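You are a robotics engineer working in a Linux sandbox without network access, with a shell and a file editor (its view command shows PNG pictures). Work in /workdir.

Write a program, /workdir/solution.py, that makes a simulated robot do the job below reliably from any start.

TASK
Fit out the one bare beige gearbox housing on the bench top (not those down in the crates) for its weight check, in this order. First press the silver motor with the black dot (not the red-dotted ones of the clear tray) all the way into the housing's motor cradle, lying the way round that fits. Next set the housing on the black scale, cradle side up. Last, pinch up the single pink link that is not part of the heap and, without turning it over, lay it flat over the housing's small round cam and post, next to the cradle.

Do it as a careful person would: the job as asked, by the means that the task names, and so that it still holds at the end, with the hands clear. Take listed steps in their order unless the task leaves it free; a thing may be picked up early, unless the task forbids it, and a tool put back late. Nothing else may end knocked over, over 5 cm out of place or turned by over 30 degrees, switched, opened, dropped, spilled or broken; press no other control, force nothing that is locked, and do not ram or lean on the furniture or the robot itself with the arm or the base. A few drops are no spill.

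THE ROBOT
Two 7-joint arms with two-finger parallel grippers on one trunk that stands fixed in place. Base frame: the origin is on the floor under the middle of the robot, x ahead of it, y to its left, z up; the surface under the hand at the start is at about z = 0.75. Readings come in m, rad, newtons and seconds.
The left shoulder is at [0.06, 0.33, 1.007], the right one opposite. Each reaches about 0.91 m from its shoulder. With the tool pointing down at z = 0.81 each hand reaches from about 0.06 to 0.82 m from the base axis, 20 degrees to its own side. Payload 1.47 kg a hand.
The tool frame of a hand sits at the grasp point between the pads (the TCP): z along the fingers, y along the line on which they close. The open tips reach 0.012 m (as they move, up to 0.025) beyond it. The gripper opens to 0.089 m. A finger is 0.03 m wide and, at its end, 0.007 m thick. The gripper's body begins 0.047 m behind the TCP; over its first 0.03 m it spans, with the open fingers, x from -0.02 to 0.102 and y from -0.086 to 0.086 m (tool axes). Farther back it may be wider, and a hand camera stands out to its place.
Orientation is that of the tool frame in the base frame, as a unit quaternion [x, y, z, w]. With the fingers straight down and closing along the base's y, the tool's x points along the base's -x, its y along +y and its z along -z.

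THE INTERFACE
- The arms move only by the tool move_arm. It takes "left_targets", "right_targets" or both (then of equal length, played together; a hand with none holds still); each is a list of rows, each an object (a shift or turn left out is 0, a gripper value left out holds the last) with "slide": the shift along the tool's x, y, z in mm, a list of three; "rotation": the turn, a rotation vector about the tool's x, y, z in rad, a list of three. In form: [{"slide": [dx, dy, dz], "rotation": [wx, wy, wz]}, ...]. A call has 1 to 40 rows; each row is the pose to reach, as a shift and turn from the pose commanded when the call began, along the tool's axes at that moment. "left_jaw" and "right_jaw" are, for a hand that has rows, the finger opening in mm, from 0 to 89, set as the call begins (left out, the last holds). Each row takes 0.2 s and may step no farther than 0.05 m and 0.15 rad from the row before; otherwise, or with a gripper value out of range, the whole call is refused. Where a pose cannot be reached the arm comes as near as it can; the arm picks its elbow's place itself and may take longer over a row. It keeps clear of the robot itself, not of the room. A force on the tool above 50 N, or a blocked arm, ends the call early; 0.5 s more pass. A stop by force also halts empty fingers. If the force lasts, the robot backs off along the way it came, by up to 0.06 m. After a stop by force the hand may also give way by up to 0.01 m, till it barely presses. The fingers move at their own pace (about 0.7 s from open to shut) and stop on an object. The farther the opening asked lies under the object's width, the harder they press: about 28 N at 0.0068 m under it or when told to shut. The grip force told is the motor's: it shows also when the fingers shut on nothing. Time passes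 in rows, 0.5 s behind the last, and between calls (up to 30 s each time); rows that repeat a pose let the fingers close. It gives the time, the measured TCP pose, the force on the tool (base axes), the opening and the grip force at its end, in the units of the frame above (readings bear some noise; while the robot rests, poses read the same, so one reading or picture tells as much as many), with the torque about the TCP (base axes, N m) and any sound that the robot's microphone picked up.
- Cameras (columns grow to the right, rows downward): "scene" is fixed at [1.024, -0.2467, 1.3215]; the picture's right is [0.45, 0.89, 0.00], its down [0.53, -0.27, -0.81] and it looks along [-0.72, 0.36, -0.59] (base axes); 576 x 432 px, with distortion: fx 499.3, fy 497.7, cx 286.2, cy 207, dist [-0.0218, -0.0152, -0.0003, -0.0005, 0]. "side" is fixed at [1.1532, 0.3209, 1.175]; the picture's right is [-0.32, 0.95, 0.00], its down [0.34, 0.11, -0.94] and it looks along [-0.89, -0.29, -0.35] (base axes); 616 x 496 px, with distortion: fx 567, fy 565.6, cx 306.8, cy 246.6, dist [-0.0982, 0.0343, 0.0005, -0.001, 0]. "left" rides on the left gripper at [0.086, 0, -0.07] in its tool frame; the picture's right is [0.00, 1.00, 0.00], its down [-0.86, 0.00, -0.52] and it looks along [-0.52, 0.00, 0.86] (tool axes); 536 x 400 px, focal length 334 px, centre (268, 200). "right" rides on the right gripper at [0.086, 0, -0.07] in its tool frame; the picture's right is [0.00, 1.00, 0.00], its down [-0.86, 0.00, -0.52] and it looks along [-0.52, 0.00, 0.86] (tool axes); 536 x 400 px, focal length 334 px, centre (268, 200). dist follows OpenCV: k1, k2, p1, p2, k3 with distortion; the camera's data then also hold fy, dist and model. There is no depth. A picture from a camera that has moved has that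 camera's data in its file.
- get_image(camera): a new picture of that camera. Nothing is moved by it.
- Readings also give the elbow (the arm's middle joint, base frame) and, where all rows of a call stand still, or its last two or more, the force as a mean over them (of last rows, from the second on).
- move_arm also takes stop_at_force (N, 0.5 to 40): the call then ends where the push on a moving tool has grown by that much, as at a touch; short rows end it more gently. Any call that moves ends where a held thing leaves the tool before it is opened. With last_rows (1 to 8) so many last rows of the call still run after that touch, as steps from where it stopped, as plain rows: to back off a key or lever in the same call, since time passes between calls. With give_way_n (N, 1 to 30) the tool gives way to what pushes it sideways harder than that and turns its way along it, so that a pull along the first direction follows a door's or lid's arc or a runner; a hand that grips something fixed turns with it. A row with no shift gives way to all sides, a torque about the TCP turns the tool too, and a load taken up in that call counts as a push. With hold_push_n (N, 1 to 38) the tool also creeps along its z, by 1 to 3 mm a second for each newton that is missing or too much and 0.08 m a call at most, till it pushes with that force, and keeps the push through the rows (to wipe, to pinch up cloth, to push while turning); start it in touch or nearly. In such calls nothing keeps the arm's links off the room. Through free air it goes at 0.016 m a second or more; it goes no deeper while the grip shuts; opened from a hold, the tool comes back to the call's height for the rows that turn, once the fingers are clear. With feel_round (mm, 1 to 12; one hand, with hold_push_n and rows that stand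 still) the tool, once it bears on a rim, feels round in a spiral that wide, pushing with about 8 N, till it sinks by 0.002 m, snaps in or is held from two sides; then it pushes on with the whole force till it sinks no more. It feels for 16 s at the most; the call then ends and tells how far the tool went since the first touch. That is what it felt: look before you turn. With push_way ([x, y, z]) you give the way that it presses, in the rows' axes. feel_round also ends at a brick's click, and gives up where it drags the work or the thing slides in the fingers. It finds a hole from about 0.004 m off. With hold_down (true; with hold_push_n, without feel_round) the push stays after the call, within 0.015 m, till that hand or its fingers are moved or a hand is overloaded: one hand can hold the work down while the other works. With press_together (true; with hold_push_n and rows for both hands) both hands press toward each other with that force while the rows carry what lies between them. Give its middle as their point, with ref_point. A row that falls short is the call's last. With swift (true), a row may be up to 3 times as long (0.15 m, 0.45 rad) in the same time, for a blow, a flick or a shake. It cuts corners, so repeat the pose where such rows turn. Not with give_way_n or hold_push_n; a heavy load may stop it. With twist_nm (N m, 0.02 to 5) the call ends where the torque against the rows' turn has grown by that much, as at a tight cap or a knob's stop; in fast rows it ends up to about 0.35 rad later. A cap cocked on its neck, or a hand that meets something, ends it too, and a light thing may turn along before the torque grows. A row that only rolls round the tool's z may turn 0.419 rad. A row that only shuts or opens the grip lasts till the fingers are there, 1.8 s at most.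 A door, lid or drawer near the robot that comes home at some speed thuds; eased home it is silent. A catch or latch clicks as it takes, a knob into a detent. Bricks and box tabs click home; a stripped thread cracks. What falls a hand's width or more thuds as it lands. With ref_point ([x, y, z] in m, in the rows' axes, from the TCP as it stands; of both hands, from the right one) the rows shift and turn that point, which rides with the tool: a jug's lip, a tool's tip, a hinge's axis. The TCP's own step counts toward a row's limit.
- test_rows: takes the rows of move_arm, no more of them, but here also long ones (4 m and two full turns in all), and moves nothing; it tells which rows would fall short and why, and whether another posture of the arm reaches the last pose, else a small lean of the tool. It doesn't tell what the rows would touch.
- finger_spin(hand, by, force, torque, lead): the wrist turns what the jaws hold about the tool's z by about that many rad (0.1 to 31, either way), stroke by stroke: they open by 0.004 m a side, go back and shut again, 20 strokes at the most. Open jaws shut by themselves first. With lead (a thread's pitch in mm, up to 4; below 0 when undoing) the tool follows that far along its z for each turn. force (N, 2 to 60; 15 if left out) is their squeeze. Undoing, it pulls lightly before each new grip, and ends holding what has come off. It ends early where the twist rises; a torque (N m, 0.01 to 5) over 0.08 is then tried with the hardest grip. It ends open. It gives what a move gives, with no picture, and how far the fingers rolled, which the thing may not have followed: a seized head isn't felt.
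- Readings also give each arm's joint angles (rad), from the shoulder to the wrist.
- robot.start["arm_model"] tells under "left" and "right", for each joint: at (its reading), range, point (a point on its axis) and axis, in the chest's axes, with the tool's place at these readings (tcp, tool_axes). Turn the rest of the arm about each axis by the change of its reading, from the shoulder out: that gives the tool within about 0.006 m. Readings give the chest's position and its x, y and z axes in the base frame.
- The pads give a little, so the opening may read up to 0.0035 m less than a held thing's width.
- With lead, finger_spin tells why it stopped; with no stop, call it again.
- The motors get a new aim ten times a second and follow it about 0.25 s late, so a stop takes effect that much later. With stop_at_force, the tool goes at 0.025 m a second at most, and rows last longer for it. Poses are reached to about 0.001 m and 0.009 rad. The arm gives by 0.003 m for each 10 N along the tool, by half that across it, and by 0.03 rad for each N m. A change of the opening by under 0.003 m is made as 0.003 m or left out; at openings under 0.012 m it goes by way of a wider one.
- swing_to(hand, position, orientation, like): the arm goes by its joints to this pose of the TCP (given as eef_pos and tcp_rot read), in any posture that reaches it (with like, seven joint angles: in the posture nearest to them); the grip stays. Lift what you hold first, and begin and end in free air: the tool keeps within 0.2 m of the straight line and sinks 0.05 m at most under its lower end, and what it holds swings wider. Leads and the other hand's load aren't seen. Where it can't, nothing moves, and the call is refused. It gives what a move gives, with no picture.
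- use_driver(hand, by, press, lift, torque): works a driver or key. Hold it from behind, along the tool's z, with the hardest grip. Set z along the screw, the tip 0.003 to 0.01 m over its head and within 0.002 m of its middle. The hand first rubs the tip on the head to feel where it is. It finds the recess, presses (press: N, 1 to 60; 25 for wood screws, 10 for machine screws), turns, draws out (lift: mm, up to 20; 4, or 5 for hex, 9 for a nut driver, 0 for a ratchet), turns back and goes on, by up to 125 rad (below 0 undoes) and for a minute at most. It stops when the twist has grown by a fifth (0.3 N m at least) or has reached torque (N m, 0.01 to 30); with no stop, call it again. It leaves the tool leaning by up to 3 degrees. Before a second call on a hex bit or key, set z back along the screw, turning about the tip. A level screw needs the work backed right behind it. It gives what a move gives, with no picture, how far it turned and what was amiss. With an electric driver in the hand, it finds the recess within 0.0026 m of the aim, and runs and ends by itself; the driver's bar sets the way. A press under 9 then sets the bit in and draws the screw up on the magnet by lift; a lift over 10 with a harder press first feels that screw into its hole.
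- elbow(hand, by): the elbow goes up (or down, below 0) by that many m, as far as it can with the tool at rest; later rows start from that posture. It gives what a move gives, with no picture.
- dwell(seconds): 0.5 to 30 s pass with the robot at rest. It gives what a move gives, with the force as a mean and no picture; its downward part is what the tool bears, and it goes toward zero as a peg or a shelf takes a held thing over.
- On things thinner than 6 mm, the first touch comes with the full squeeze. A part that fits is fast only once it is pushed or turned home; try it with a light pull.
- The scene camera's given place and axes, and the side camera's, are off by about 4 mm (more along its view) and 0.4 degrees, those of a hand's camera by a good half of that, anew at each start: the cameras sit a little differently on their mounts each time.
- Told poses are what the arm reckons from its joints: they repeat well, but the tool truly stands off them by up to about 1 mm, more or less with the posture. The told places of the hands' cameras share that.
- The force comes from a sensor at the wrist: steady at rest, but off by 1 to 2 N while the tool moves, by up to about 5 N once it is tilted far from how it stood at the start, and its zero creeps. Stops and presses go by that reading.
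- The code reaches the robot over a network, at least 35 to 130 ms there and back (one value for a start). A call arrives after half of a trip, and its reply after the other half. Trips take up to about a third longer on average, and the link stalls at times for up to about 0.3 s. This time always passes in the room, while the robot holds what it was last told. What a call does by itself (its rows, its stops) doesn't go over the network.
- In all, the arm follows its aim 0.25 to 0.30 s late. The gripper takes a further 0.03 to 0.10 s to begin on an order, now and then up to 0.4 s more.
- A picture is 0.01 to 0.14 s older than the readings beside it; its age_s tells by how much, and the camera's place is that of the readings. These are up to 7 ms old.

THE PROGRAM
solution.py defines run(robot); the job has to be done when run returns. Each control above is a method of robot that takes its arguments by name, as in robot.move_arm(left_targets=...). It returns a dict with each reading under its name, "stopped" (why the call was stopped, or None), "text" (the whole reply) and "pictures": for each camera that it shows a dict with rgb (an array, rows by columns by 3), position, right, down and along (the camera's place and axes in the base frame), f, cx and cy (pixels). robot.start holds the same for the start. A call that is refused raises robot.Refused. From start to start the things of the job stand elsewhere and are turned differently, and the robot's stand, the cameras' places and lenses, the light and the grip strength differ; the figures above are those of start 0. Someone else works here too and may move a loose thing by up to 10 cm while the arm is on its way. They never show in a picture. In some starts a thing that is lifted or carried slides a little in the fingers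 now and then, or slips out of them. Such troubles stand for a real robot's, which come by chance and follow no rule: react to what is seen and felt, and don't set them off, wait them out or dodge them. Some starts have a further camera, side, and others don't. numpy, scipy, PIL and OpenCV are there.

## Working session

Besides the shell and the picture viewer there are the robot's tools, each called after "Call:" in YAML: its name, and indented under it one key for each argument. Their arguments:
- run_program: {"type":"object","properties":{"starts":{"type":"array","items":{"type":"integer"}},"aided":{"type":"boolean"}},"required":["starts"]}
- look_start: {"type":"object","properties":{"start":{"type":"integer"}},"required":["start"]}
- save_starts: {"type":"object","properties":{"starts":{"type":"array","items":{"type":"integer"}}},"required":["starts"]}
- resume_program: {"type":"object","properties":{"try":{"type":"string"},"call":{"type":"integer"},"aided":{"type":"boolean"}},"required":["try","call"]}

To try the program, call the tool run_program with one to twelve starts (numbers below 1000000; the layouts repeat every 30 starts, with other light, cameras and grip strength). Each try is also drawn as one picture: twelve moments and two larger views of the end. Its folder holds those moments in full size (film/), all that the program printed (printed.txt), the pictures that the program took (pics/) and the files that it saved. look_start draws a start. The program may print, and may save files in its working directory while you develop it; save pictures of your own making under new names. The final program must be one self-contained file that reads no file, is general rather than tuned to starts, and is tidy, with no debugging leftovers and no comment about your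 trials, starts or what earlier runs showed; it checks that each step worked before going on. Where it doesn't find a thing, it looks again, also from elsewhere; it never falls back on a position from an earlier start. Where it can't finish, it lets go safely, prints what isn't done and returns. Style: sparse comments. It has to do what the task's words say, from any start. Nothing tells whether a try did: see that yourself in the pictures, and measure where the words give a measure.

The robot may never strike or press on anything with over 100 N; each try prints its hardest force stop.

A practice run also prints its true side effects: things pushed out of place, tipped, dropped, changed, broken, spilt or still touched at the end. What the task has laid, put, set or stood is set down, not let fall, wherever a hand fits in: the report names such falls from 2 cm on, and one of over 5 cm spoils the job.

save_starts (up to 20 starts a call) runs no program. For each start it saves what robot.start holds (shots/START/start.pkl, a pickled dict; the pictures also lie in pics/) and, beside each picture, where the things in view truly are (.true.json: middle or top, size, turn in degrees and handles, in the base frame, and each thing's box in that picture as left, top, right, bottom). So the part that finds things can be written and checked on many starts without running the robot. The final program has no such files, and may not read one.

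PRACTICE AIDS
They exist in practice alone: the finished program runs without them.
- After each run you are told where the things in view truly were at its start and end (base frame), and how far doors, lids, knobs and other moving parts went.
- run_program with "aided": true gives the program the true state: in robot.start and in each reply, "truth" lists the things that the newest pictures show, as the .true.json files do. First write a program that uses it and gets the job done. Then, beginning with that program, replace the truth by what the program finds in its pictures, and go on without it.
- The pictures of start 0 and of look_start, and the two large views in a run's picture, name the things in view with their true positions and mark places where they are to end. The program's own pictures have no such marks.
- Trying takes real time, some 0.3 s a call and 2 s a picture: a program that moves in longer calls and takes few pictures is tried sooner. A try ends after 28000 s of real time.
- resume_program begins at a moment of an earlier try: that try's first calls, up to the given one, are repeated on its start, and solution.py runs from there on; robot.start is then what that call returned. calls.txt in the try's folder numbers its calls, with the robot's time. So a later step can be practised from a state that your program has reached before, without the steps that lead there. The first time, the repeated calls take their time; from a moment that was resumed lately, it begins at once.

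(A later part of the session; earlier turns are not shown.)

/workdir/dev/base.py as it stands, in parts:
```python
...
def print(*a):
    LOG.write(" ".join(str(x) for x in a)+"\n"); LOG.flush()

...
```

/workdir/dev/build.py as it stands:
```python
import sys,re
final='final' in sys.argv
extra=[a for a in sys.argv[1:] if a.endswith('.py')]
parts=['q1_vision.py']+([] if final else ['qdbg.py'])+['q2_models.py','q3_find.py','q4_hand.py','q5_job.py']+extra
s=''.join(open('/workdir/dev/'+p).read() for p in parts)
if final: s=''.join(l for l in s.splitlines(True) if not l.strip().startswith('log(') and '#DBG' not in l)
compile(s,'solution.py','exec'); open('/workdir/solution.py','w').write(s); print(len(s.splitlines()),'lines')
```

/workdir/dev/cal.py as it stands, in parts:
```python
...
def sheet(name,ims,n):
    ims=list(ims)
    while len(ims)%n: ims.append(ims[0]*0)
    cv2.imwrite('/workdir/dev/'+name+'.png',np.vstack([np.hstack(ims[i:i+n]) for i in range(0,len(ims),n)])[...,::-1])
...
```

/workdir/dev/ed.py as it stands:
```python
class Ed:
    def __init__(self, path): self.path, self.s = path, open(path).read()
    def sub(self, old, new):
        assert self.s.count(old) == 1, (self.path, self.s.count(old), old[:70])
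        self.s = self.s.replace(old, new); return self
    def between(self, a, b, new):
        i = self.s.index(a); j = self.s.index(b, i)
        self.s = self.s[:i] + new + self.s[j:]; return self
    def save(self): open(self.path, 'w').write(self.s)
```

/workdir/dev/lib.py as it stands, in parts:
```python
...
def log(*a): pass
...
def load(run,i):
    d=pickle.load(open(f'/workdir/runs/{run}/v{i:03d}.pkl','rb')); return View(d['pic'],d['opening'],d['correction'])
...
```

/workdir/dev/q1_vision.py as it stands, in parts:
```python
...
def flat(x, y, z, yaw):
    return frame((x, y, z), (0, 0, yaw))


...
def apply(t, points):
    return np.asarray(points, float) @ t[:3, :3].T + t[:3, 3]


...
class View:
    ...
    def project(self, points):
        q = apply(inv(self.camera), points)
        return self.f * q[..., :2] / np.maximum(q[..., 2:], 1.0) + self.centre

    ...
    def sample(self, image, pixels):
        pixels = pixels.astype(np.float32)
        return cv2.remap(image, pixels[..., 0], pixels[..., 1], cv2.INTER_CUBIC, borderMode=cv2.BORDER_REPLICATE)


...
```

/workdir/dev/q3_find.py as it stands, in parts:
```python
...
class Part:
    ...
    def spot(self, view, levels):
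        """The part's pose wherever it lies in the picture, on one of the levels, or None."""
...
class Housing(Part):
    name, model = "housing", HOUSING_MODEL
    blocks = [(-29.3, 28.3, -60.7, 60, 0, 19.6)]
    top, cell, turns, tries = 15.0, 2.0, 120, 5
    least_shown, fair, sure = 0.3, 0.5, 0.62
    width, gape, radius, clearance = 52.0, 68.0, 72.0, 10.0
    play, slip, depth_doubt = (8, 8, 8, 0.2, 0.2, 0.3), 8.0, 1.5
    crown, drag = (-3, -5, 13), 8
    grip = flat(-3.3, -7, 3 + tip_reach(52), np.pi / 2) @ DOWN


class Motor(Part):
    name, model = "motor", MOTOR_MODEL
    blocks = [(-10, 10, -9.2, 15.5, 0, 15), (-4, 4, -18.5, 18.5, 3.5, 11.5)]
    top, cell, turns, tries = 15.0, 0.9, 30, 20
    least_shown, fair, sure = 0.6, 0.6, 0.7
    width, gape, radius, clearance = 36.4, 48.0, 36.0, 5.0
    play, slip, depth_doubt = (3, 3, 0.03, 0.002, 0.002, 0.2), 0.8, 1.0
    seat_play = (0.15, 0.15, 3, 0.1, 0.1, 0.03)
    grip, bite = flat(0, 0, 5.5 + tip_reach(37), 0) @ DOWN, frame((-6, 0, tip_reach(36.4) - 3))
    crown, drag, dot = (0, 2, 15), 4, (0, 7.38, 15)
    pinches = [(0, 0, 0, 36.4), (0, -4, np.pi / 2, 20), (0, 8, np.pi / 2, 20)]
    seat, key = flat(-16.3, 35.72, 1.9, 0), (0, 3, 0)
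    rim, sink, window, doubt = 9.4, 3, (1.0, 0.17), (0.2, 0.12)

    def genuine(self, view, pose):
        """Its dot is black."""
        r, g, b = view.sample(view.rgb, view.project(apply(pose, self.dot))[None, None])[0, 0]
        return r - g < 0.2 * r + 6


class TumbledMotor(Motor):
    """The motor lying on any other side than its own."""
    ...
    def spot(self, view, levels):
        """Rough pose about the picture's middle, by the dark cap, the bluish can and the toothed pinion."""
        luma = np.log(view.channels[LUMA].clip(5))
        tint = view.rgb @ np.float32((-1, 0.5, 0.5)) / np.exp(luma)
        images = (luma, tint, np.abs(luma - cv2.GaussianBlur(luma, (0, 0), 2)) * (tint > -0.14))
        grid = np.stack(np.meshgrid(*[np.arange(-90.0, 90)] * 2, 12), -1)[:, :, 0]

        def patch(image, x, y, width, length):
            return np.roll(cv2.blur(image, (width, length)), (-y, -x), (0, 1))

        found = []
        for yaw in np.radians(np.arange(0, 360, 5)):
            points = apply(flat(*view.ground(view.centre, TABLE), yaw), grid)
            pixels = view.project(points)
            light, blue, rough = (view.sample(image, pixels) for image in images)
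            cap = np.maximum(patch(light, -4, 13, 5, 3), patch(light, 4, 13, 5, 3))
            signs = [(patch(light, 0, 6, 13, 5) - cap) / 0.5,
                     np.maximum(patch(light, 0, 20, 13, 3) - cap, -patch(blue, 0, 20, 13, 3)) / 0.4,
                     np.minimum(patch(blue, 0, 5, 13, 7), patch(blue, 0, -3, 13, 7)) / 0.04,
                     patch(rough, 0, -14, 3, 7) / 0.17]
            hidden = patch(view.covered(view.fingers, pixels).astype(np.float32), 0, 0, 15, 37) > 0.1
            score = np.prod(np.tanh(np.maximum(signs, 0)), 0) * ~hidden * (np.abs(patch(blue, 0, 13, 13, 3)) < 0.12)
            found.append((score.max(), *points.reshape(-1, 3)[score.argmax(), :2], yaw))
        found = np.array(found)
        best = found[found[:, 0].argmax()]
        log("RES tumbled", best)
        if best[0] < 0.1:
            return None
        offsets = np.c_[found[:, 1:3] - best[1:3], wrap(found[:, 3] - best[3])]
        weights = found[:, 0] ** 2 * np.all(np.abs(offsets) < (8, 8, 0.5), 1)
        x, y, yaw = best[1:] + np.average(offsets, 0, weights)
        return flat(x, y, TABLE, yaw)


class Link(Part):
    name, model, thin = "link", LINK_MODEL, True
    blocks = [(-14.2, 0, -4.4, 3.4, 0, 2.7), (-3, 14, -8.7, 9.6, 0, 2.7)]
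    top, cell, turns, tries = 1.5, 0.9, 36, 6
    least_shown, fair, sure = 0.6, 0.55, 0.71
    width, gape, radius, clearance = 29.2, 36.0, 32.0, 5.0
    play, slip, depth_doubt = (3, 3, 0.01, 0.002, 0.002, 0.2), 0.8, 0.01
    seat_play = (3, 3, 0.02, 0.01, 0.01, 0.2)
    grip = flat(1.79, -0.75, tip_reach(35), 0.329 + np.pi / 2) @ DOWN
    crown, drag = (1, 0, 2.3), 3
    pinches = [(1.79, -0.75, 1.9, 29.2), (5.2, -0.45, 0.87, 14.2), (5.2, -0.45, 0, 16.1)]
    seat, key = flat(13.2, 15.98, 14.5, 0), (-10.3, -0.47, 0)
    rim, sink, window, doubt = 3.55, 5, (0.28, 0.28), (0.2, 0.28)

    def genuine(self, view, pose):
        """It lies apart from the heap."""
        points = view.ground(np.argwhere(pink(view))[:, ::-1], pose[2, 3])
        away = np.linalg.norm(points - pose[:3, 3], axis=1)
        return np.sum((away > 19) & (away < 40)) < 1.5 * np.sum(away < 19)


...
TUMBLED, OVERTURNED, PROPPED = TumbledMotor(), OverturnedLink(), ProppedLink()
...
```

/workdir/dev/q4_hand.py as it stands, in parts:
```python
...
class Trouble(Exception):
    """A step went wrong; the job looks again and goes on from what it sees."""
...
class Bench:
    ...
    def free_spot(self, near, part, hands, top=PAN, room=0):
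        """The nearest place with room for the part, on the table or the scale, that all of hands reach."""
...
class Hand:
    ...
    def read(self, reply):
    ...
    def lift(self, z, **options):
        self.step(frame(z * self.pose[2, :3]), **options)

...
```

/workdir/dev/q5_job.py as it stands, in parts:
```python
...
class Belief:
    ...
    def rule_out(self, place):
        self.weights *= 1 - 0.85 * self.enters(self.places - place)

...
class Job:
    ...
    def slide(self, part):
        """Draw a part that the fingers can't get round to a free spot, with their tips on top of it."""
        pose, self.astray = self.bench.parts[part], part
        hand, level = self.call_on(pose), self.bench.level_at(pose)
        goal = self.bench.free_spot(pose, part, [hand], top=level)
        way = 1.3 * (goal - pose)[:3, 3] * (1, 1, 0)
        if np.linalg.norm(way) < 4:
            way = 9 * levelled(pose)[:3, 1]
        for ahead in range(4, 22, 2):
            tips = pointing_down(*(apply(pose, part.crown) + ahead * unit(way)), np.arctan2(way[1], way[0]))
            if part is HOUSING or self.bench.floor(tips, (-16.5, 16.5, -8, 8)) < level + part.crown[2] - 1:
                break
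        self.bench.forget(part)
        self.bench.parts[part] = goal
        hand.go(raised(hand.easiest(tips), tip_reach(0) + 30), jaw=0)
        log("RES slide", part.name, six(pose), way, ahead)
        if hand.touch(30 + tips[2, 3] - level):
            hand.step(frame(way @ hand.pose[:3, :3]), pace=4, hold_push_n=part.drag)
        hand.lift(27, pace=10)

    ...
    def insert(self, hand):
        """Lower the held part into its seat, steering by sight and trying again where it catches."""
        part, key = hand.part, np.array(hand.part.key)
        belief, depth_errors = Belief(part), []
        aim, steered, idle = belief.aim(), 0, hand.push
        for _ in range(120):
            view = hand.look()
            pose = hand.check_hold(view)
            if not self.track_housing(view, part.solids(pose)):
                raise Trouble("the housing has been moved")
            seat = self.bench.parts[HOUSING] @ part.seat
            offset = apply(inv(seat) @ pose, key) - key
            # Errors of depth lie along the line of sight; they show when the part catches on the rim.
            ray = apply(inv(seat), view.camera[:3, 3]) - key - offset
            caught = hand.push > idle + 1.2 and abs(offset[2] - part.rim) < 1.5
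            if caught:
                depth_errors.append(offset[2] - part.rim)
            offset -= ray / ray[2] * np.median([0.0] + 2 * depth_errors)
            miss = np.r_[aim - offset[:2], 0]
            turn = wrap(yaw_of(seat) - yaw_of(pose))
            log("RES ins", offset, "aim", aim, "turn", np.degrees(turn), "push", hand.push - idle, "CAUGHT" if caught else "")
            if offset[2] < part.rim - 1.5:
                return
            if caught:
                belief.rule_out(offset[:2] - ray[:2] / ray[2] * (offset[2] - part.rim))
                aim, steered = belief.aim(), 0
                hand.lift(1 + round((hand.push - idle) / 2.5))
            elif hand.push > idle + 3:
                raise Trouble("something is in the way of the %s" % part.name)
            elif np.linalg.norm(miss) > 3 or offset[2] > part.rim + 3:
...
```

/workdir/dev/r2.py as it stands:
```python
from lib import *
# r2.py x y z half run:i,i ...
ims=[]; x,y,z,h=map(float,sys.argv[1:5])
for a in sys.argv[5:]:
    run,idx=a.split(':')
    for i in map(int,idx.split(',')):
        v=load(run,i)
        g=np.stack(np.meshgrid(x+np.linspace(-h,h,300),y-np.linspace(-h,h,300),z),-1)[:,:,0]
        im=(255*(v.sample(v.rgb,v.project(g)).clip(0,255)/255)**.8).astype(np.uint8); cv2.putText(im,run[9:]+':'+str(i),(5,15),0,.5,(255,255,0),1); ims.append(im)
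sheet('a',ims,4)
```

View /workdir/runs/036_start65/film.png

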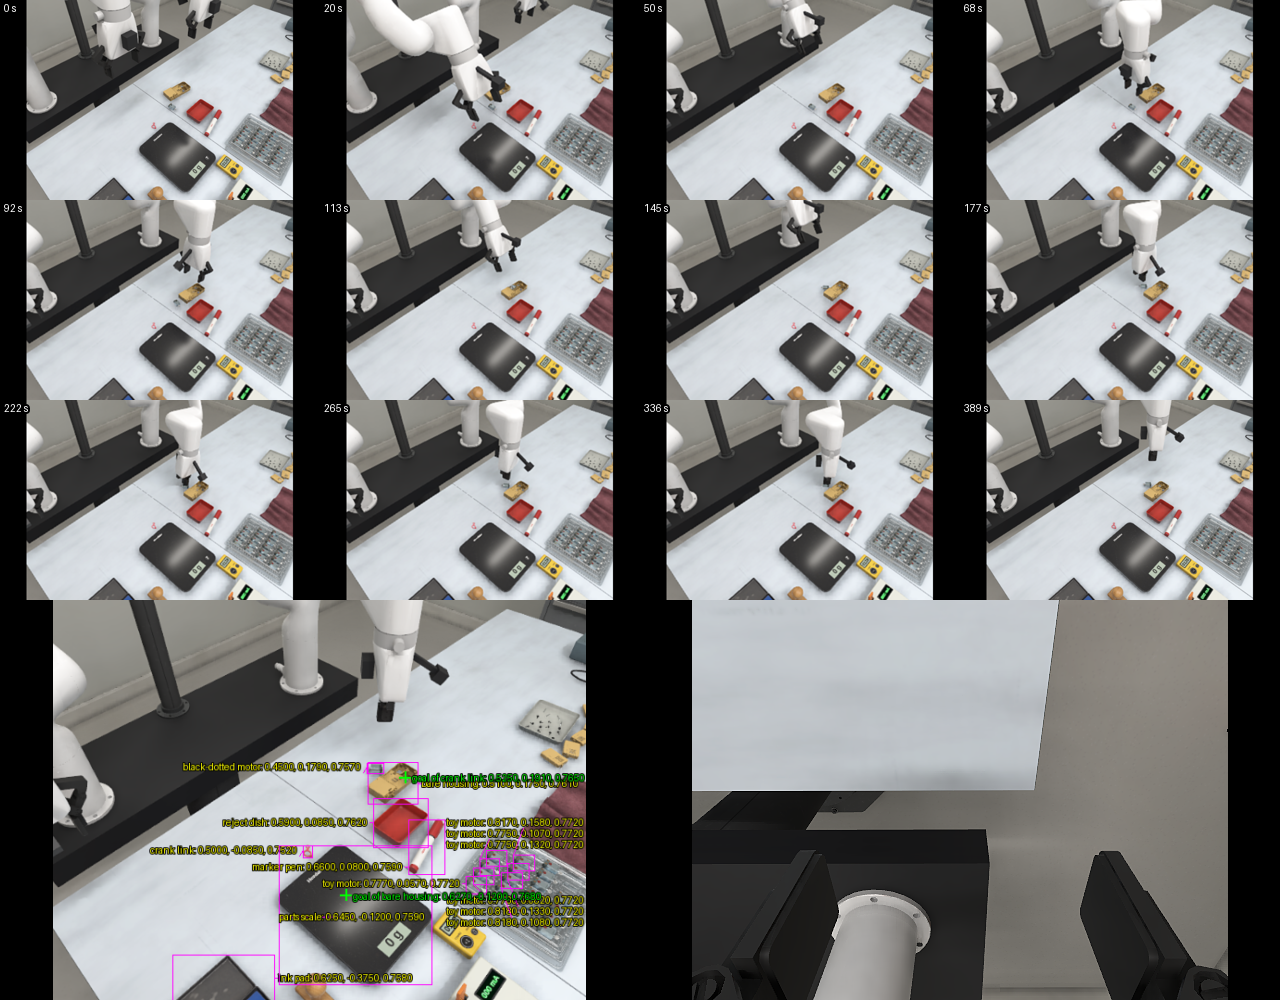

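```bash
cd /workdir/runs; grep "RES ins \|RES picked\|TROUBLE\|calibr" 036_start66/log.txt | sed -n '1,2p;36,95p;155,185p' | cut -c1-110
```

```text
RES calibrated right [-0.82 -0.02 -0.33 -0.03  0.01 -0.16] 0.88
RES calibrated left [-0.48  2.89  0.1  -0.05  0.16 -0.04] 0.90
RES picked housing 51.80 24.00 [-0.14  0.9  -0.41  0.04 -0.01  0.06] 0.77
RES picked link 29.20 23.20 [ 0.4   0.34  0.    0.   -0.    0.46] 0.91
RES ins [-0.63  0.41 10.53] aim [0. 0.] turn 0.64 push 0.00 
RES ins [ 0.82 -0.05  4.65] aim [0. 0.] turn -0.03 push 0.00 
RES ins [-0.42  0.02  5.56] aim [0. 0.] turn -0.18 push 0.00 
RES ins [-0.11 -0.15  5.32] aim [0. 0.] turn 0.01 push 0.00 
RES ins [ 0.13 -0.2   5.35] aim [0. 0.] turn 0.37 push 0.00 
RES ins [-0.47 -0.17  5.89] aim [0. 0.] turn -0.09 push 0.00 
RES ins [ 0.22 -0.21  4.93] aim [0. 0.] turn 0.19 push 0.00 
RES ins [ 0.24 -0.42  3.73] aim [0. 0.] turn -0.31 push 0.10 
RES ins [ 0.25 -0.45  3.01] aim [0. 0.] turn -0.06 push 0.70 
RES ins [ 0.15 -0.09  3.55] aim [0. 0.] turn -0.56 push 2.40 CAUGHT
RES ins [ 0.33 -0.03  4.15] aim [-0.1  0.1] turn -0.22 push 0.20 
RES ins [0.16 0.92 4.85] aim [-0.1  0.1] turn -0.06 push 0.20 
RES ins [-0.22 -0.25  4.33] aim [-0.1  0.1] turn 0.02 push -0.10 
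RES ins [-0.39  0.13  4.69] aim [-0.1  0.1] turn -0.31 push 0.10 
RES ins [0.27 0.05 4.46] aim [-0.1  0.1] turn -0.16 push 0.00 
RES ins [-0.51  0.36  4.58] aim [-0.1  0.1] turn -0.48 push 0.00 
RES ins [-0.46  0.13  4.14] aim [-0.1  0.1] turn -0.27 push 0.90 
RES ins [-0.3  -0.26  3.71] aim [-0.1  0.1] turn -0.26 push 2.50 CAUGHT
RES ins [-0.26 -0.25  3.69] aim [-0.1  0.2] turn -0.43 push 0.50 
RES ins [-0.35 -0.05  3.78] aim [-0.1  0.2] turn 0.06 push 0.10 
RES ins [-0.41 -0.36  3.55] aim [-0.1  0.2] turn -0.16 push 2.20 CAUGHT
RES ins [-0.24 -0.39  3.52] aim [0.  0.2] turn -0.34 push 0.60 
RES ins [-0.34 -0.59  3.3 ] aim [0.  0.2] turn -0.49 push 0.10 
RES ins [-0.5  -0.53  3.51] aim [0.  0.2] turn -0.39 push 2.30 CAUGHT
RES ins [-0.38 -0.39  3.58] aim [0.  0.2] turn -0.45 push 0.60 
RES ins [-0.5  -0.54  3.57] aim [0.  0.2] turn -0.49 push 0.10 
RES ins [-0.58 -0.44  3.55] aim [0.  0.2] turn 0.06 push 2.10 CAUGHT
RES ins [-0.37 -0.5   3.38] aim [0.  0.2] turn -0.16 push 0.60 
RES ins [-0.55 -0.58  3.55] aim [0.  0.2] turn -0.35 push 0.00 
RES ins [-0.55 -0.59  3.55] aim [0.  0.2] turn -0.66 push 1.90 CAUGHT
RES ins [-0.5  -0.58  3.5 ] aim [0.  0.2] turn -0.53 push 0.60 
RES ins [-0.61 -0.49  3.53] aim [0.  0.2] turn -0.25 push 0.00 
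RES ins [-0.54 -0.61  3.49] aim [0.  0.2] turn -0.27 push 2.30 CAUGHT
RES ins [-0.36 -0.58  3.43] aim [0.  0.2] turn 0.11 push 0.50 
RES ins [-0.59 -0.7   3.38] aim [0.  0.2] turn -0.47 push 0.00 
RES ins [-0.59 -0.72  3.48] aim [0.  0.2] turn -0.65 push 2.20 CAUGHT
RES ins [-0.46 -0.58  3.45] aim [0.  0.2] turn -0.07 push 0.50 
RES ins [-0.59 -0.75  3.47] aim [0.  0.2] turn -0.29 push 0.10 
RES ins [-0.68 -0.66  3.49] aim [0.  0.2] turn -0.23 push 2.30 CAUGHT
RES ins [-0.51 -0.82  3.4 ] aim [0.  0.2] turn -0.37 push 0.50 
RES ins [-0.72 -0.77  3.54] aim [0.  0.2] turn -0.75 push 0.00 
RES ins [-0.67 -0.73  3.51] aim [0.  0.2] turn -0.49 push 2.20 CAUGHT
RES ins [-0.58 -0.72  3.42] aim [0.  0.2] turn -0.07 push 0.50 
RES ins [-0.71 -0.89  3.53] aim [0.  0.2] turn -0.79 push 0.10 
RES ins [-0.63 -0.75  3.56] aim [0.  0.2] turn -0.40 push 2.30 CAUGHT
RES ins [-0.43 -0.89  3.1 ] aim [0.  0.2] turn -0.14 push 0.00 
RES ins [-0.47 -0.78  3.1 ] aim [0.  0.2] turn 0.04 push 0.60 
RES ins [-0.62 -0.88  3.04] aim [0.  0.2] turn -0.02 push 2.00 CAUGHT
RES ins [-0.37 -0.91  3.53] aim [0.  0.2] turn -0.21 push 0.00 
RES ins [-0.64 -1.17  3.24] aim [0.  0.2] turn -0.22 push 0.70 
RES ins [-0.67 -0.97  3.21] aim [0.  0.2] turn -0.36 push 2.20 CAUGHT
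RES ins [-0.5  -1.08  3.57] aim [0.  0.2] turn -0.27 push 0.00 
RES ins [-0.7  -1.35  3.13] aim [0.  0.2] turn -0.71 push 0.20 
RES ins [-0.69 -1.11  3.14] aim [0.  0.2] turn 0.02 push 2.00 CAUGHT
RES ins [-0.46 -1.14  3.55] aim [0.  0.2] turn 0.07 push -0.20 
RES ins [-0.92 -1.43  3.6 ] aim [0.  0.2] turn -0.60 push 0.80 
RES ins [-0.94 -1.44  3.55] aim [0.  0.2] turn -0.52 push 2.30 CAUGHT
RES ins [-0.53 -1.25  3.38] aim [0.  0.2] turn -0.12 push -0.10 
RES ins [-0.98 -0.18  3.41] aim [0.1 0.3] turn 0.78 push 2.10 CAUGHT
RES ins [-0.89 -0.37  3.25] aim [0.1 0.3] turn 0.35 push 0.50 
RES ins [-1.06 -0.47  3.46] aim [0.1 0.3] turn 0.20 push 0.00 
RES TROUBLE the link doesn't go in
RES picked link 29.20 22.50 [0.23 1.03 0.   0.   0.   1.16] 0.74
RES ins [1.14 0.39 8.28] aim [0. 0.] turn 0.19 push 0.00 
RES ins [ 0.37 -0.16  5.28] aim [0. 0.] turn 0.19 push 0.10 
RES ins [0.29 0.14 5.5 ] aim [0. 0.] turn 1.02 push 0.00 
RES ins [ 0.03 -0.16  5.6 ] aim [0. 0.] turn 0.17 push 0.00 
RES ins [-0.18 -0.39  5.68] aim [0. 0.] turn -0.38 push -0.10 
RES ins [-0.03 -0.48  5.88] aim [0. 0.] turn -0.15 push 0.10 
RES ins [-0.03  0.07  5.51] aim [0. 0.] turn -0.35 push -0.10 
RES ins [-0.06  0.6   4.18] aim [0. 0.] turn -0.19 push 0.00 
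RES ins [-0.04  0.65  3.47] aim [0. 0.] turn -0.42 push 0.40 
RES ins [-0.04  0.62  3.55] aim [0. 0.] turn 0.35 push 2.20 CAUGHT
RES ins [0.45 0.63 3.82] aim [0. 0.] turn -0.02 push 0.10 
RES ins [-0.34 -0.33  4.66] aim [0. 0.] turn -0.10 push -0.20 
RES ins [0.15 0.03 4.53] aim [0. 0.] turn -0.09 push -0.10 
RES ins [-0.04  0.    4.46] aim [0. 0.] turn -0.09 push -0.10 
RES ins [-0.15 -0.16  3.41] aim [0. 0.] turn -0.80 push 0.00 
RES ins [-0.19  0.12  2.23] aim [0. 0.] turn -0.19 push 0.00 
RES ins [0.09 0.14 1.23] aim [0. 0.] turn -0.21 push -0.10 
```

```bash
cd /workdir/dev; cat > /tmp/e.py <<'EOF'
from ed import Ed
e = Ed('q5_job.py')
e.sub('''        aim, steered, idle = belief.aim(), 0, hand.push
''', '''        aim, steered, free, idle = belief.aim(), 0, True, hand.push
''')
e.sub('''            if caught:
                belief.rule_out(offset[:2] - ray[:2] / ray[2] * (offset[2] - part.rim))
                aim, steered = belief.aim(), 0
                hand.lift(1 + round((hand.push - idle) / 2.5))
            elif hand.push > idle + 3:
                raise Trouble("something is in the way of the %s" % part.name)
''', '''            free = not caught and (free or offset[2] > part.rim + 0.5)
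            if caught:
                belief.rule_out(offset[:2] - ray[:2] / ray[2] * (offset[2] - part.rim))
                aim, steered = belief.aim(), 0
                hand.lift(1 + round((hand.push - idle) / 2.5))
            elif hand.push > idle + 3:
                raise Trouble("something is in the way of the %s" % part.name)
            elif not free:
                hand.lift(1)
''')
e.sub('self.bench.free_spot(pose, part, [hand], top=level)', 'self.bench.free_spot(pose, part, [hand], top=level, room=part.room)')
e.save()
e = Ed('q3_find.py')
e.sub('width, gape, radius, clearance = 52.0, 68.0, 72.0, 10.0', 'width, gape, radius, room, clearance = 52.0, 68.0, 72.0, 76.0, 10.0')
e.sub('width, gape, radius, clearance = 36.4, 48.0, 36.0, 5.0', 'width, gape, radius, room, clearance = 36.4, 48.0, 36.0, 48.0, 5.0')
e.sub('width, gape, radius, clearance = 29.2, 36.0, 32.0, 5.0', 'width, gape, radius, room, clearance = 29.2, 36.0, 32.0, 36.0, 5.0')
e.save()
EOF
python - <<'EOF'
import sys; sys.path.insert(0,'/workdir/dev'); exec(open('/tmp/e.py').read())
EOF
awk '/^look 19/,/^look 22/' /workdir/runs/036_start65/log.txt | cut -c1-150 | grep -v "^ 0\.";python r2.py 470 160 760 60 036_start65:19,20,21,22,24,27,28,30
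```

```text
look 19 left
hold [-0.23  0.9  -0.   -0.   -0.   -6.44] 0.24
RES TROUBLE the motor left the fingers
step left [490.5 169.  834.3] 6 jaw None 27.60 0.00 -0.10  [ 0.22  0.16  0.14  2.26 -0.04  0.72  0.49]
step left [490.5 168.8 874.8] 6 jaw None 27.60 0.10 -0.50  [ 0.22  0.09  0.14  2.22 -0.02  0.83  0.47]
step left [439.1 168.9 875.7] 0 jaw 89 88.40 0.10 -0.40  [-0.01 -0.27  0.39  2.77 -0.76  0.14  1.12]
step left [439.1 168.6 865.1] 0 jaw 89 88.40 0.00 -0.40  [-0.08 -0.23  0.45  2.76 -0.84  0.13  1.2 ]
look 20 left
follow housing [497.31 152.7  749.69  -0.    -0.    -6.17] 0.25
spot housing [0.91 0.26 0.19 0.19 0.14]
spot motor [0.71 0.59 0.59 0.48 0.45 0.41 0.4  0.39 0.39 0.39 0.38 0.37 0.36 0.35 0.35 0.34 0.34 0.34 0.33 0.33 0.33 0.31 0.31 0.31 0.31 0.31 0.3  0.3
RES found Motor [491.87 169.72 749.67   0.    -0.    10.33] 0.00
RES take off motor [-7.33 -4.78  1.4   0.02  0.   16.7 ] [768.16 768.16 768.16] 36.40
step left [439.  168.3 874.7] 0 jaw None 88.40 0.10 -0.20  [ 0.   -0.26  0.38  2.77 -0.74  0.16  1.1 ]
step left [491.7 169.  875.4] 10 jaw 45.40 45.60 0.00 0.30  [ 0.23  0.09  0.13  2.22 -0.02  0.84  0.55]
step left [491.9 169.9 817.5] 10 jaw 45.40 45.60 0.00 -0.10  [ 0.24  0.2   0.12  2.27 -0.04  0.67  0.56]
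step left [492.4 170.1 792.9] 10 jaw None 45.60 0.20 0.40  [ 0.24  0.26  0.12  2.28 -0.06  0.6   0.57]
step left [492.9 169.5 794. ] 10 jaw 6 34.40 27.90 3.20  [ 0.24  0.26  0.12  2.28 -0.05  0.6   0.57]
RES pinched 34.40 27.90 1.16
step left [492.1 169.9 802.4] 10 jaw None 34.40 28.10 0.00  [ 0.24  0.24  0.12  2.27 -0.05  0.63  0.57]
step left [436.8 169.7 813.4] 10 jaw None 5.60 0.00 0.20 stopped in row 10 (left hand): the held thing left the tool; the commanded pose is now the [ 
look 21 left
hold [0. 0. 0. 0. 0. 0.] 0.00
RES TROUBLE the motor left the fingers
step left [436.2 169.3 843. ] 10 jaw None 5.60 0.10 0.10  [ 0.26 -0.    0.15  2.44 -0.    0.7   0.58]
step left [436.5 169.4 875.3] 10 jaw None 5.60 0.00 0.40  [ 0.26 -0.07  0.15  2.41  0.01  0.8   0.57]
step left [383.9 170.5 875.2] 0 jaw 89 88.80 0.00 -0.50  [ 0.1  -0.49  0.44  2.96 -0.42  0.17  0.94]
step left [383.9 169.3 865.2] 0 jaw 89 88.80 0.00 -0.50  [ 0.04 -0.46  0.5   2.96 -0.44  0.13  0.97]
look 22 left
```

View /workdir/dev/a.png

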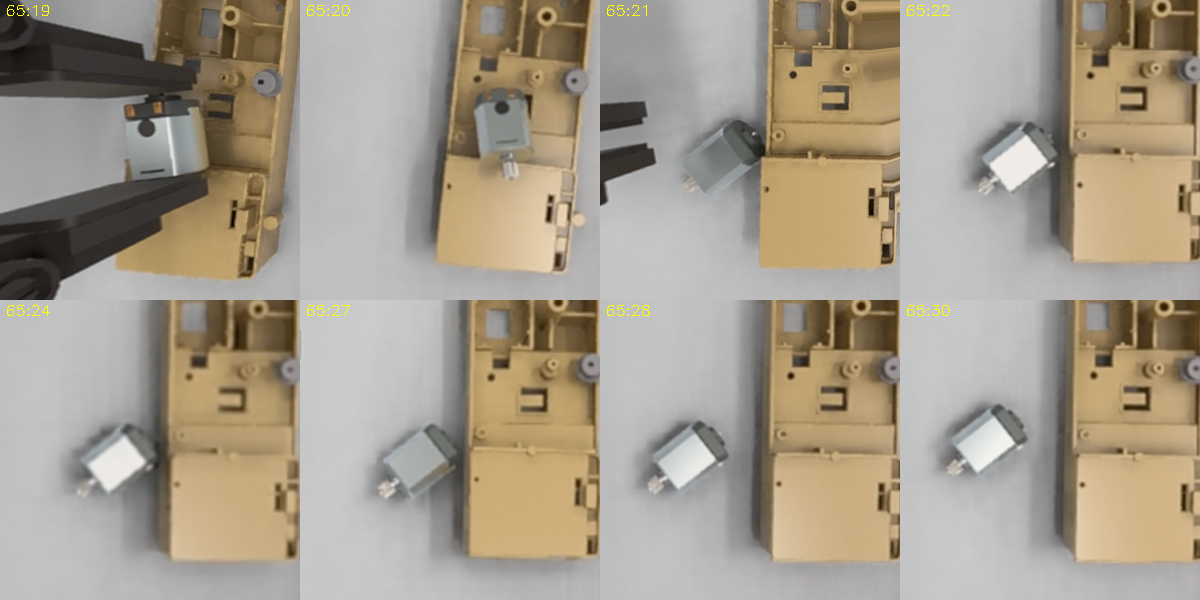

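```bash
cd /workdir/dev; cat lib.py; cat > t10.py <<'EOF'
from lib import *
import lib, glob, re
sets=[]
for d in sorted(glob.glob('/workdir/runs/0[23]*')):
    try: L=open(d+'/log.txt').read().splitlines()
    except: continue
    k=None
    for l in L:
        if l.startswith('look'): k=int(l.split()[1])
        if l.startswith('RES tumbled'): sets.append((d.split('/')[-1],k,l[12:]))
out=[]
def mylog(*a): out.append(a[1])
TumbledMotor.spot.__globals__['log']=mylog
for r,k,l in sets:
    TUMBLED.spot(load(r,k),[0]); print(r,k,re.sub(' +',' ',l),'->',np.round(out[-1],2))
EOF
python - <<'EOF'
import sys; sys.path.insert(0,'/workdir/dev')
from ed import Ed
e=Ed('/workdir/dev/q3_find.py')
e.sub('''            signs = [(patch(light, 0, 6''','''            can = blue + 0.2 * (light - np.median(light) - 0.08).clip(0)
            signs = [(patch(light, 0, 6''')
e.sub('np.minimum(patch(blue, 0, 5, 13, 7), patch(blue, 0, -3, 13, 7))','np.minimum(patch(can, 0, 5, 13, 7), patch(can, 0, -3, 13, 7))')
e.sub('the bluish can and the toothed pinion','the bluish or glaring can and the pinion')
e.save()
EOF
python t10.py
```

```text
import pickle,json,time,sys
def log(*a): pass
for f in ('q1_vision','q2_models','q3_find'): exec(open(f'/workdir/dev/{f}.py').read())
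np.set_printoptions(precision=2,suppress=True,linewidth=160)
def six(t): return np.r_[t[:3, 3], np.degrees(rotvec_of(t))]
def load(run,i):
    d=pickle.load(open(f'/workdir/runs/{run}/v{i:03d}.pkl','rb')); return View(d['pic'],d['opening'],d['correction'])
s=open('/workdir/dev/cal.py').read(); exec(s[s.index('def draw'):s.index('exec(open(\'/workdir/dev/p2_models')])
027_start15 14 [ 0.28 365.28 123.6 2.09] -> [  0.49 364.39 122.64   1.48]
027_start15 15 [ 0.21 373.39 125.31 2.01] -> [  0.45 371.76 125.73   1.31]
027_start15 16 [ 0.01 323.12 242.77 5.93] -> [  0.24 372.72 124.51   1.13]
027_start15 17 [ 0.01 368.86 246.63 5.59] -> [  0.14 372.34 123.28   1.05]
027_start15 18 [ 0.01 281.06 213.62 0. ] -> [  0.14 370.22 122.87   1.13]
027_start15 19 [ 0.14 373.48 124.72 2.01] -> [  0.33 371.93 124.49   1.31]
027_start15 20 [ 0.02 374.98 125.39 4.36] -> [  0.23 375.64 124.48   1.05]
027_start15 21 [ 0.01 423.07 220. 5.24] -> [  0.33 374.8  123.38   1.05]
027_start15 22 [ 0.01 285.76 217.14 0. ] -> [  0.04 374.75 123.06   1.22]
027_start15 23 [ 0.15 375.66 125.91 1.83] -> [  0.34 376.65 123.74   1.4 ]
027_start15 24 [ 0. 367.09 241.85 5.67] -> [  0.08 376.3  122.73   1.05]
027_start15 25 [ 0. 421.34 228.13 5.24] -> [  0.07 375.93 122.11   1.22]
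027_start15 26 [ 0.01 278.14 209.83 0.09] -> [  0.   338.91 139.16   4.36]
027_start15 27 [ 0.1 377.93 122.29 1.92] -> [  0.25 377.07 123.03   1.4 ]
027_start15 28 [ 0. 424.53 227.36 5.24] -> [  0.1  378.99 123.22   1.05]
027_start15 29 [ 0. 364.73 244.09 5.67] -> [  0.09 378.68 122.33   1.31]
027_start15 30 [ 0.01 283.49 213.84 0. ] -> [  0.   346.38 148.31   4.1 ]
027_start15 31 [ 0.16 380.99 121.99 1.92] -> [  0.36 379.4  123.05   1.4 ]
027_start15 32 [ 0. 425.07 225.9 5.24] -> [  0.09 384.13 126.19   1.31]
027_start15 33 [ 0. 375.42 247.35 5.59] -> [  0.01 273.1  144.82   2.09]
027_start15 34 [ 0.01 288.29 203.13 0.09] -> [  0.   352.08 150.14   4.19]
027_start15 35 [ 0.29 385.23 127.22 2.01] -> [  0.4  385.43 125.76   1.48]
027_start15 36 [ 0.01 338.71 244.53 5.85] -> [  0.08 384.22 126.14   1.4 ]
027_start15 37 [ 0. 379.6 249.09 5.59] -> [  0.05 383.65 126.16   1.31]
027_start15 38 [ 0.01 288.31 199.05 0.17] -> [  0.   353.03 151.65   4.19]
027_start15 39 [ 0.36 385.33 126.8 2.01] -> [  0.48 385.12 126.13   1.48]
027_start15 40 [ 0.01 388.36 129.05 1.57] -> [  0.11 389.34 128.45   1.31]
027_start15 41 [ 0. 423.66 241.7 5.24] -> [  0.01 386.14 128.94   4.45]
027_start15 42 [ 0.01 288.34 198.3 0.17] -> [  0.   366.21 164.47   3.84]
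027_start15 43 [ 0.46 389.89 128.16 2.01] -> [  0.43 389.03 127.65   1.4 ]
027_start15 44 [ 0. 367.9 251.21 5.67] -> [  0.03 389.03 128.92   1.31]
027_start15 45 [ 0. 365.45 252.93 5.67] -> [  0.15 388.56 128.45   1.22]
027_start15 46 [ 0.01 378.87 259.1 5.59] -> [  0.   352.01 150.79   4.19]
027_start15 47 [ 0. 357.36 32.9 3.32] -> [  0.01 469.44  10.71   1.83]
027_start15 48 [ 0. 325.21 25.2 3.32] -> [  0.05 382.87 174.65   2.88]
027_start15 49 [ 0.46 388.71 129.61 1.92] -> [  0.48 388.95 128.11   1.4 ]
028_start16 16 [ 0.05 277.88 125.89 1.13] -> [  0.02 275.87 128.27   4.36]
028_start16 17 [ 0.08 277.66 125.57 1.05] -> [  0.03 279.18 126.88   1.4 ]
028_start16 18 [ 0.01 366.09 139.04 5.15] -> [  0.   461.72 248.28   0.26]
028_start16 21 [ 0.07 328.8 208.27 0.96] -> [  0.21 329.4  208.38   0.87]
028_start16 22 [ 0.06 329.62 207.7 0.96] -> [  0.2  328.83 207.7    0.87]
028_start16 23 [ 0.17 329.12 207.68 0.79] -> [  0.05 329.37 209.89   1.48]
031_start16 14 [ 0.23 281.36 121.91 0.87] -> [  0.29 281.36 121.91   0.87]
031_start16 15 [ 0. 277.09 11.59 3.67] -> [  0.05 281.28 128.33   5.24]
031_start16 16 [ 0. 373.52 177.99 4.97] -> [  0.05 281.14 128.38   5.24]
031_start16 17 [ 0. 460.92 246.25 0.26] -> [  0.   460.92 246.25   0.26]
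031_start16 18 [ 0.01 329.95 214.33 5.5 ] -> [  0.01 329.95 214.33   5.5 ]
031_start16 19 [ 0.01 340.64 -29.01 1.05] -> [  0.01 340.64 -29.01   1.05]
031_start16 20 [ 0. 336.21 373.92 0.7 ] -> [  0.   336.21 373.92   0.7 ]
031_start16 21 [ 0. 448.09 135.36 0.09] -> [  0.01 640.31  -2.53   1.75]
031_start16 22 [ 0.01 371.52 175.35 0.09] -> [  0.01 371.52 175.35   0.09]
031_start16 23 [ 0. 258.06 312.94 0.09] -> [  0.   258.06 312.94   0.09]
031_start16 24 [ 0.08 224.17 -43.27 2.18] -> [  0.08 224.17 -43.27   2.18]
031_start16 25 [ 0. 385.8 187.97 3.05] -> [  0.   385.8  187.97   3.05]
031_start16 26 [ 0.05 373.88 -28.12 0.96] -> [  0.05 373.88 -28.12   0.96]
031_start16 27 [ 0. 480.37 176.96 0.09] -> [  0.   661.18  69.72   4.89]
031_start16 28 [ 0. 271.17 400.79 0.26] -> [  0.   271.17 400.79   0.26]
031_start16 29 [ 0.01 496.81 331.65 0.09] -> [  0.01 496.81 331.65   0.09]
031_start16 30 [ 0.01 619.86 -271.69 3.23] -> [   0.24  472.84 -153.58    0.96]
031_start16 31 [ 0. 365.17 469.49 0.17] -> [  0.   365.17 469.49   0.17]
031_start16 32 [ 0.07 656.4 -39.56 4.45] -> [  0.67 659.56 -39.37   4.45]
031_start16 33 [ 0. 242.02 -146.23 0.09] -> [   0.    242.02 -146.23    0.09]
031_start16 34 [ 0. 478.17 -109.57 0.52] -> [   0.    478.17 -109.57    0.52]
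031_start16 35 [ 0.04 633.47 -263.87 4.1 ] -> [   0.83  641.71 -262.02    4.19]
032_start15 14 [ 0.46 343.59 74.08 0.87] -> [  0.46 343.59  74.08   0.87]
032_start15 15 [ 0.51 435.09 0.22 2.53] -> [  0.59 435.09   0.22   2.53]
032_start16 14 [ 0.1 281.03 125.45 1.57] -> [  0.1  281.03 125.45   1.57]
032_start16 15 [ 0.01 281.6 125.28 1.4 ] -> [  0.01 281.6  125.28   1.4 ]
032_start16 16 [ 0. 460.42 247.25 0.26] -> [  0.   460.42 247.25   0.26]
032_start16 17 [ 0.11 281.75 126.23 1.66] -> [  0.11 281.75 126.23   1.66]
032_start16 18 [ 0.28 437.9 21.72 0.7 ] -> [  0.6  438.67  22.36   0.7 ]
032_start16 19 [ 0.25 445.88 -0.19 2.62] -> [  0.52 446.8   -1.88   2.79]
036_start65 22 [ 0.04 451.47 160.77 2.36] -> [  0.15 453.13 158.52   2.53]
036_start65 23 [ 0.03 451.7 159.86 2.27] -> [  0.13 452.53 156.98   2.53]
036_start65 24 [ 0.08 450.16 159.46 2.36] -> [  0.17 452.68 157.28   2.53]
036_start65 25 [ 0.03 456.59 138.86 4.71] -> [  0.05 484.78   4.24   2.53]
036_start65 26 [ 0. 483.39 407.6 0. ] -> [  0.   483.39 407.6    0.  ]
036_start65 27 [ 0.21 454.94 156.91 2.53] -> [  0.21 454.94 156.91   2.53]
036_start65 28 [ 0.31 442.15 158.62 5.41] -> [  0.43 444.2  157.73   5.41]
036_start65 29 [ 0.31 448.46 165.37 5.41] -> [  0.42 447.63 164.47   2.53]
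036_start65 30 [ 0.37 442.31 165.25 5.41] -> [  0.5  442.31 165.25   5.41]
036_start65 31 [ 0.36 448.76 171.07 5.41] -> [  0.48 448.76 171.07   5.41]
036_start65 32 [ 0.31 442.7 169.22 5.41] -> [  0.44 442.82 169.1    5.5 ]
036_start65 33 [ 0.32 448.92 175.49 5.41] -> [  0.44 449.86 174.47   5.5 ]
036_start65 34 [ 0.29 443.92 173.11 5.41] -> [  0.44 443.92 173.11   5.41]
036_start65 35 [ 0.29 450.55 179.2 5.41] -> [  0.41 449.68 178.06   2.53]
036_start65 36 [ 0.37 441.83 177.99 5.41] -> [  0.44 443.89 177.1    5.41]
```

```bash
cd /workdir/dev; cat > t11.py <<'EOF'
from lib import *
ims=[]
for r,k in [('027_start15',14),('027_start15',16),('027_start15',19),('027_start15',43),('028_start16',21),('028_start16',23),('036_start65',22),('036_start65',29),('032_start16',18),('032_start16',19),('032_start15',14),('032_start15',15)]:
    v=load(r,k); p=TUMBLED.spot(v,[0])
    if p is None: p=flat(329,208,750,0)
    x,y=p[:2,3]; h=35
    g=np.stack(np.meshgrid(x+np.linspace(-h,h,300),y-np.linspace(-h,h,300),762),-1)[:,:,0]
    im=(255*(v.sample(v.rgb,v.project(g)).clip(0,255)/255)**.8).astype(np.uint8)
    a,b=apply(p,[(0,-18,0),(0,18,0)]); f=lambda q:(int(150+(q[0]-x)*150/h),int(150-(q[1]-y)*150/h))
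    cv2.arrowedLine(im,f(a),f(b),(255,0,0),1); cv2.putText(im,r[9:]+':'+str(k),(5,15),0,.5,(255,255,0),1); ims.append(im)
sheet('a',ims,4)
EOF
python t11.py
```

```text
(no output)
```

View /workdir/dev/a.png

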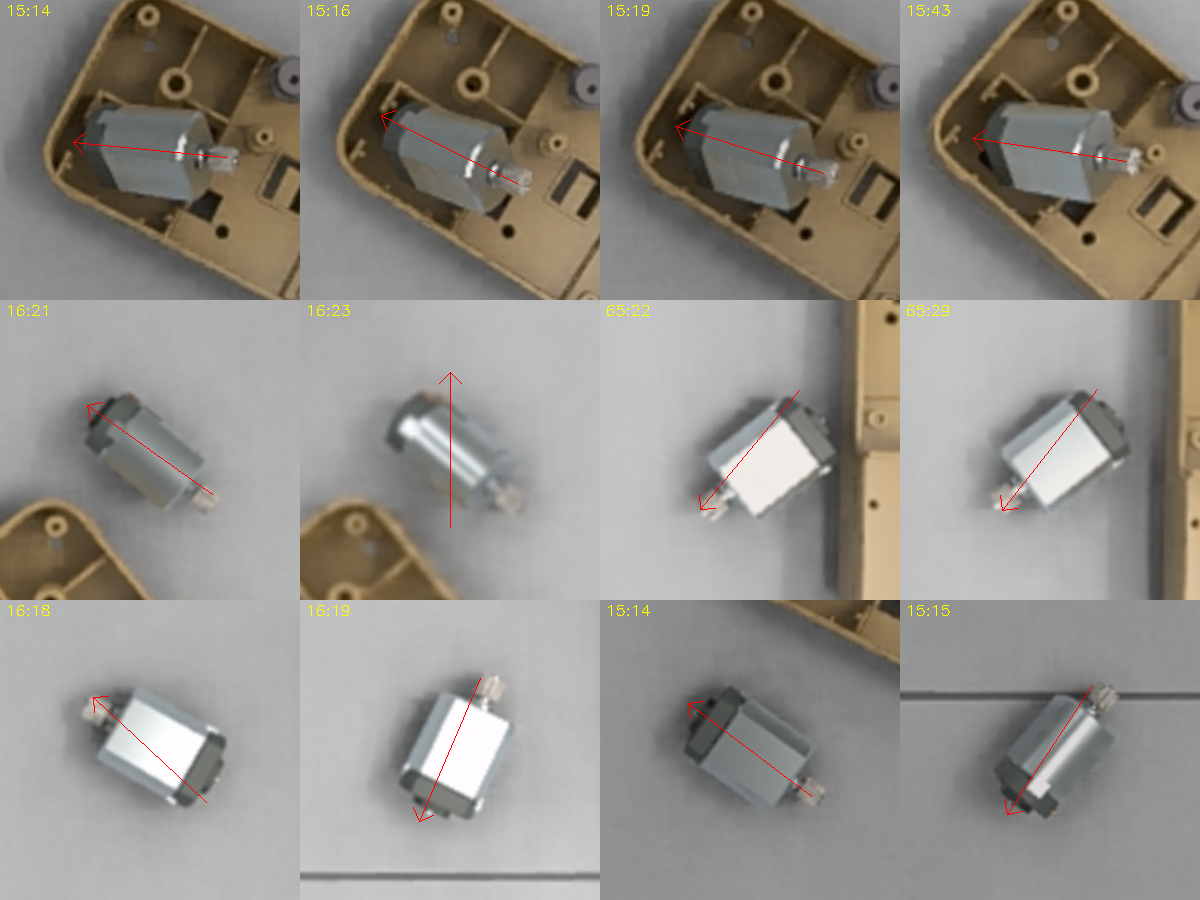

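```bash
cd /workdir/dev; python - <<'EOF'
import sys; sys.path.insert(0,'/workdir/dev')
from ed import Ed
e=Ed('/workdir/dev/q3_find.py')
e.sub('''            can = blue + 0.2 * (light - np.median(light) - 0.08).clip(0)
''','')
e.sub('''        images = (luma, tint, np.abs(luma - cv2.GaussianBlur(luma, (0, 0), 2)) * (tint > -0.14))
''','''        metal = tint + 0.25 * (luma - np.percentile(luma, 85) - 0.03).clip(0)
        images = (luma, tint, metal, np.abs(luma - cv2.GaussianBlur(luma, (0, 0), 2)) * (tint > -0.14))
''')
e.sub('light, blue, rough = (','light, blue, can, rough = (')
e.save()
EOF
python t10.py | grep -v "027_start15"; python build.py
```

```text
028_start16 16 [ 0.05 277.88 125.89 1.13] -> [  0.02 275.87 128.27   4.36]
028_start16 17 [ 0.08 277.66 125.57 1.05] -> [  0.03 279.18 126.88   1.4 ]
028_start16 18 [ 0.01 366.09 139.04 5.15] -> [  0.   461.72 248.28   0.26]
028_start16 21 [ 0.07 328.8 208.27 0.96] -> [  0.21 329.4  208.38   0.87]
028_start16 22 [ 0.06 329.62 207.7 0.96] -> [  0.2  328.83 207.7    0.87]
028_start16 23 [ 0.17 329.12 207.68 0.79] -> [  0.06 329.37 209.89   1.48]
031_start16 14 [ 0.23 281.36 121.91 0.87] -> [  0.29 281.36 121.91   0.87]
031_start16 15 [ 0. 277.09 11.59 3.67] -> [  0.04 281.28 128.33   5.24]
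031_start16 16 [ 0. 373.52 177.99 4.97] -> [  0.06 281.14 128.38   5.24]
031_start16 17 [ 0. 460.92 246.25 0.26] -> [  0.   460.92 246.25   0.26]
031_start16 18 [ 0.01 329.95 214.33 5.5 ] -> [  0.01 329.95 214.33   5.5 ]
031_start16 19 [ 0.01 340.64 -29.01 1.05] -> [  0.01 340.64 -29.01   1.05]
031_start16 20 [ 0. 336.21 373.92 0.7 ] -> [  0.   336.21 373.92   0.7 ]
031_start16 21 [ 0. 448.09 135.36 0.09] -> [  0.   640.48  -3.52   1.75]
031_start16 22 [ 0.01 371.52 175.35 0.09] -> [  0.01 371.52 175.35   0.09]
031_start16 23 [ 0. 258.06 312.94 0.09] -> [  0.   258.06 312.94   0.09]
031_start16 24 [ 0.08 224.17 -43.27 2.18] -> [  0.08 224.17 -43.27   2.18]
031_start16 25 [ 0. 385.8 187.97 3.05] -> [  0.   385.8  187.97   3.05]
031_start16 26 [ 0.05 373.88 -28.12 0.96] -> [  0.05 373.88 -28.12   0.96]
031_start16 27 [ 0. 480.37 176.96 0.09] -> [  0.   480.37 176.96   0.09]
031_start16 28 [ 0. 271.17 400.79 0.26] -> [  0.   271.17 400.79   0.26]
031_start16 29 [ 0.01 496.81 331.65 0.09] -> [  0.01 496.81 331.65   0.09]
031_start16 30 [ 0.01 619.86 -271.69 3.23] -> [   0.01  619.86 -271.69    3.23]
031_start16 31 [ 0. 365.17 469.49 0.17] -> [  0.   365.17 469.49   0.17]
031_start16 32 [ 0.07 656.4 -39.56 4.45] -> [  0.2  657.37 -39.82   4.45]
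031_start16 33 [ 0. 242.02 -146.23 0.09] -> [   0.    242.02 -146.23    0.09]
031_start16 34 [ 0. 478.17 -109.57 0.52] -> [   0.    478.17 -109.57    0.52]
031_start16 35 [ 0.04 633.47 -263.87 4.1 ] -> [   0.04  633.47 -263.87    4.1 ]
032_start15 14 [ 0.46 343.59 74.08 0.87] -> [  0.46 343.59  74.08   0.87]
032_start15 15 [ 0.51 435.09 0.22 2.53] -> [  0.6  435.09   0.22   2.53]
032_start16 14 [ 0.1 281.03 125.45 1.57] -> [  0.1  281.03 125.45   1.57]
032_start16 15 [ 0.01 281.6 125.28 1.4 ] -> [  0.01 281.6  125.28   1.4 ]
032_start16 16 [ 0. 460.42 247.25 0.26] -> [  0.   460.42 247.25   0.26]
032_start16 17 [ 0.11 281.75 126.23 1.66] -> [  0.11 281.75 126.23   1.66]
032_start16 18 [ 0.28 437.9 21.72 0.7 ] -> [  0.62 440.84  23.34   4.1 ]
032_start16 19 [ 0.25 445.88 -0.19 2.62] -> [  0.54 446.8   -1.88   2.79]
036_start65 22 [ 0.04 451.47 160.77 2.36] -> [  0.21 453.13 158.52   2.53]
036_start65 23 [ 0.03 451.7 159.86 2.27] -> [  0.22 452.53 156.98   2.53]
036_start65 24 [ 0.08 450.16 159.46 2.36] -> [  0.27 452.68 157.28   2.53]
036_start65 25 [ 0.03 456.59 138.86 4.71] -> [  0.03 456.59 138.86   4.71]
036_start65 26 [ 0. 483.39 407.6 0. ] -> [  0.   483.39 407.6    0.  ]
036_start65 27 [ 0.21 454.94 156.91 2.53] -> [  0.21 454.94 156.91   2.53]
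036_start65 28 [ 0.31 442.15 158.62 5.41] -> [  0.45 444.2  157.73   5.41]
036_start65 29 [ 0.31 448.46 165.37 5.41] -> [  0.44 447.63 164.47   2.53]
036_start65 30 [ 0.37 442.31 165.25 5.41] -> [  0.52 442.31 165.25   5.41]
036_start65 31 [ 0.36 448.76 171.07 5.41] -> [  0.5  448.76 171.07   5.41]
036_start65 32 [ 0.31 442.7 169.22 5.41] -> [  0.46 442.82 169.1    5.5 ]
036_start65 33 [ 0.32 448.92 175.49 5.41] -> [  0.47 449.86 174.47   5.5 ]
036_start65 34 [ 0.29 443.92 173.11 5.41] -> [  0.47 443.92 173.11   5.41]
036_start65 35 [ 0.29 450.55 179.2 5.41] -> [  0.45 449.68 178.06   2.53]
036_start65 36 [ 0.37 441.83 177.99 5.41] -> [  0.48 443.89 177.1    5.41]
1421 lines
```

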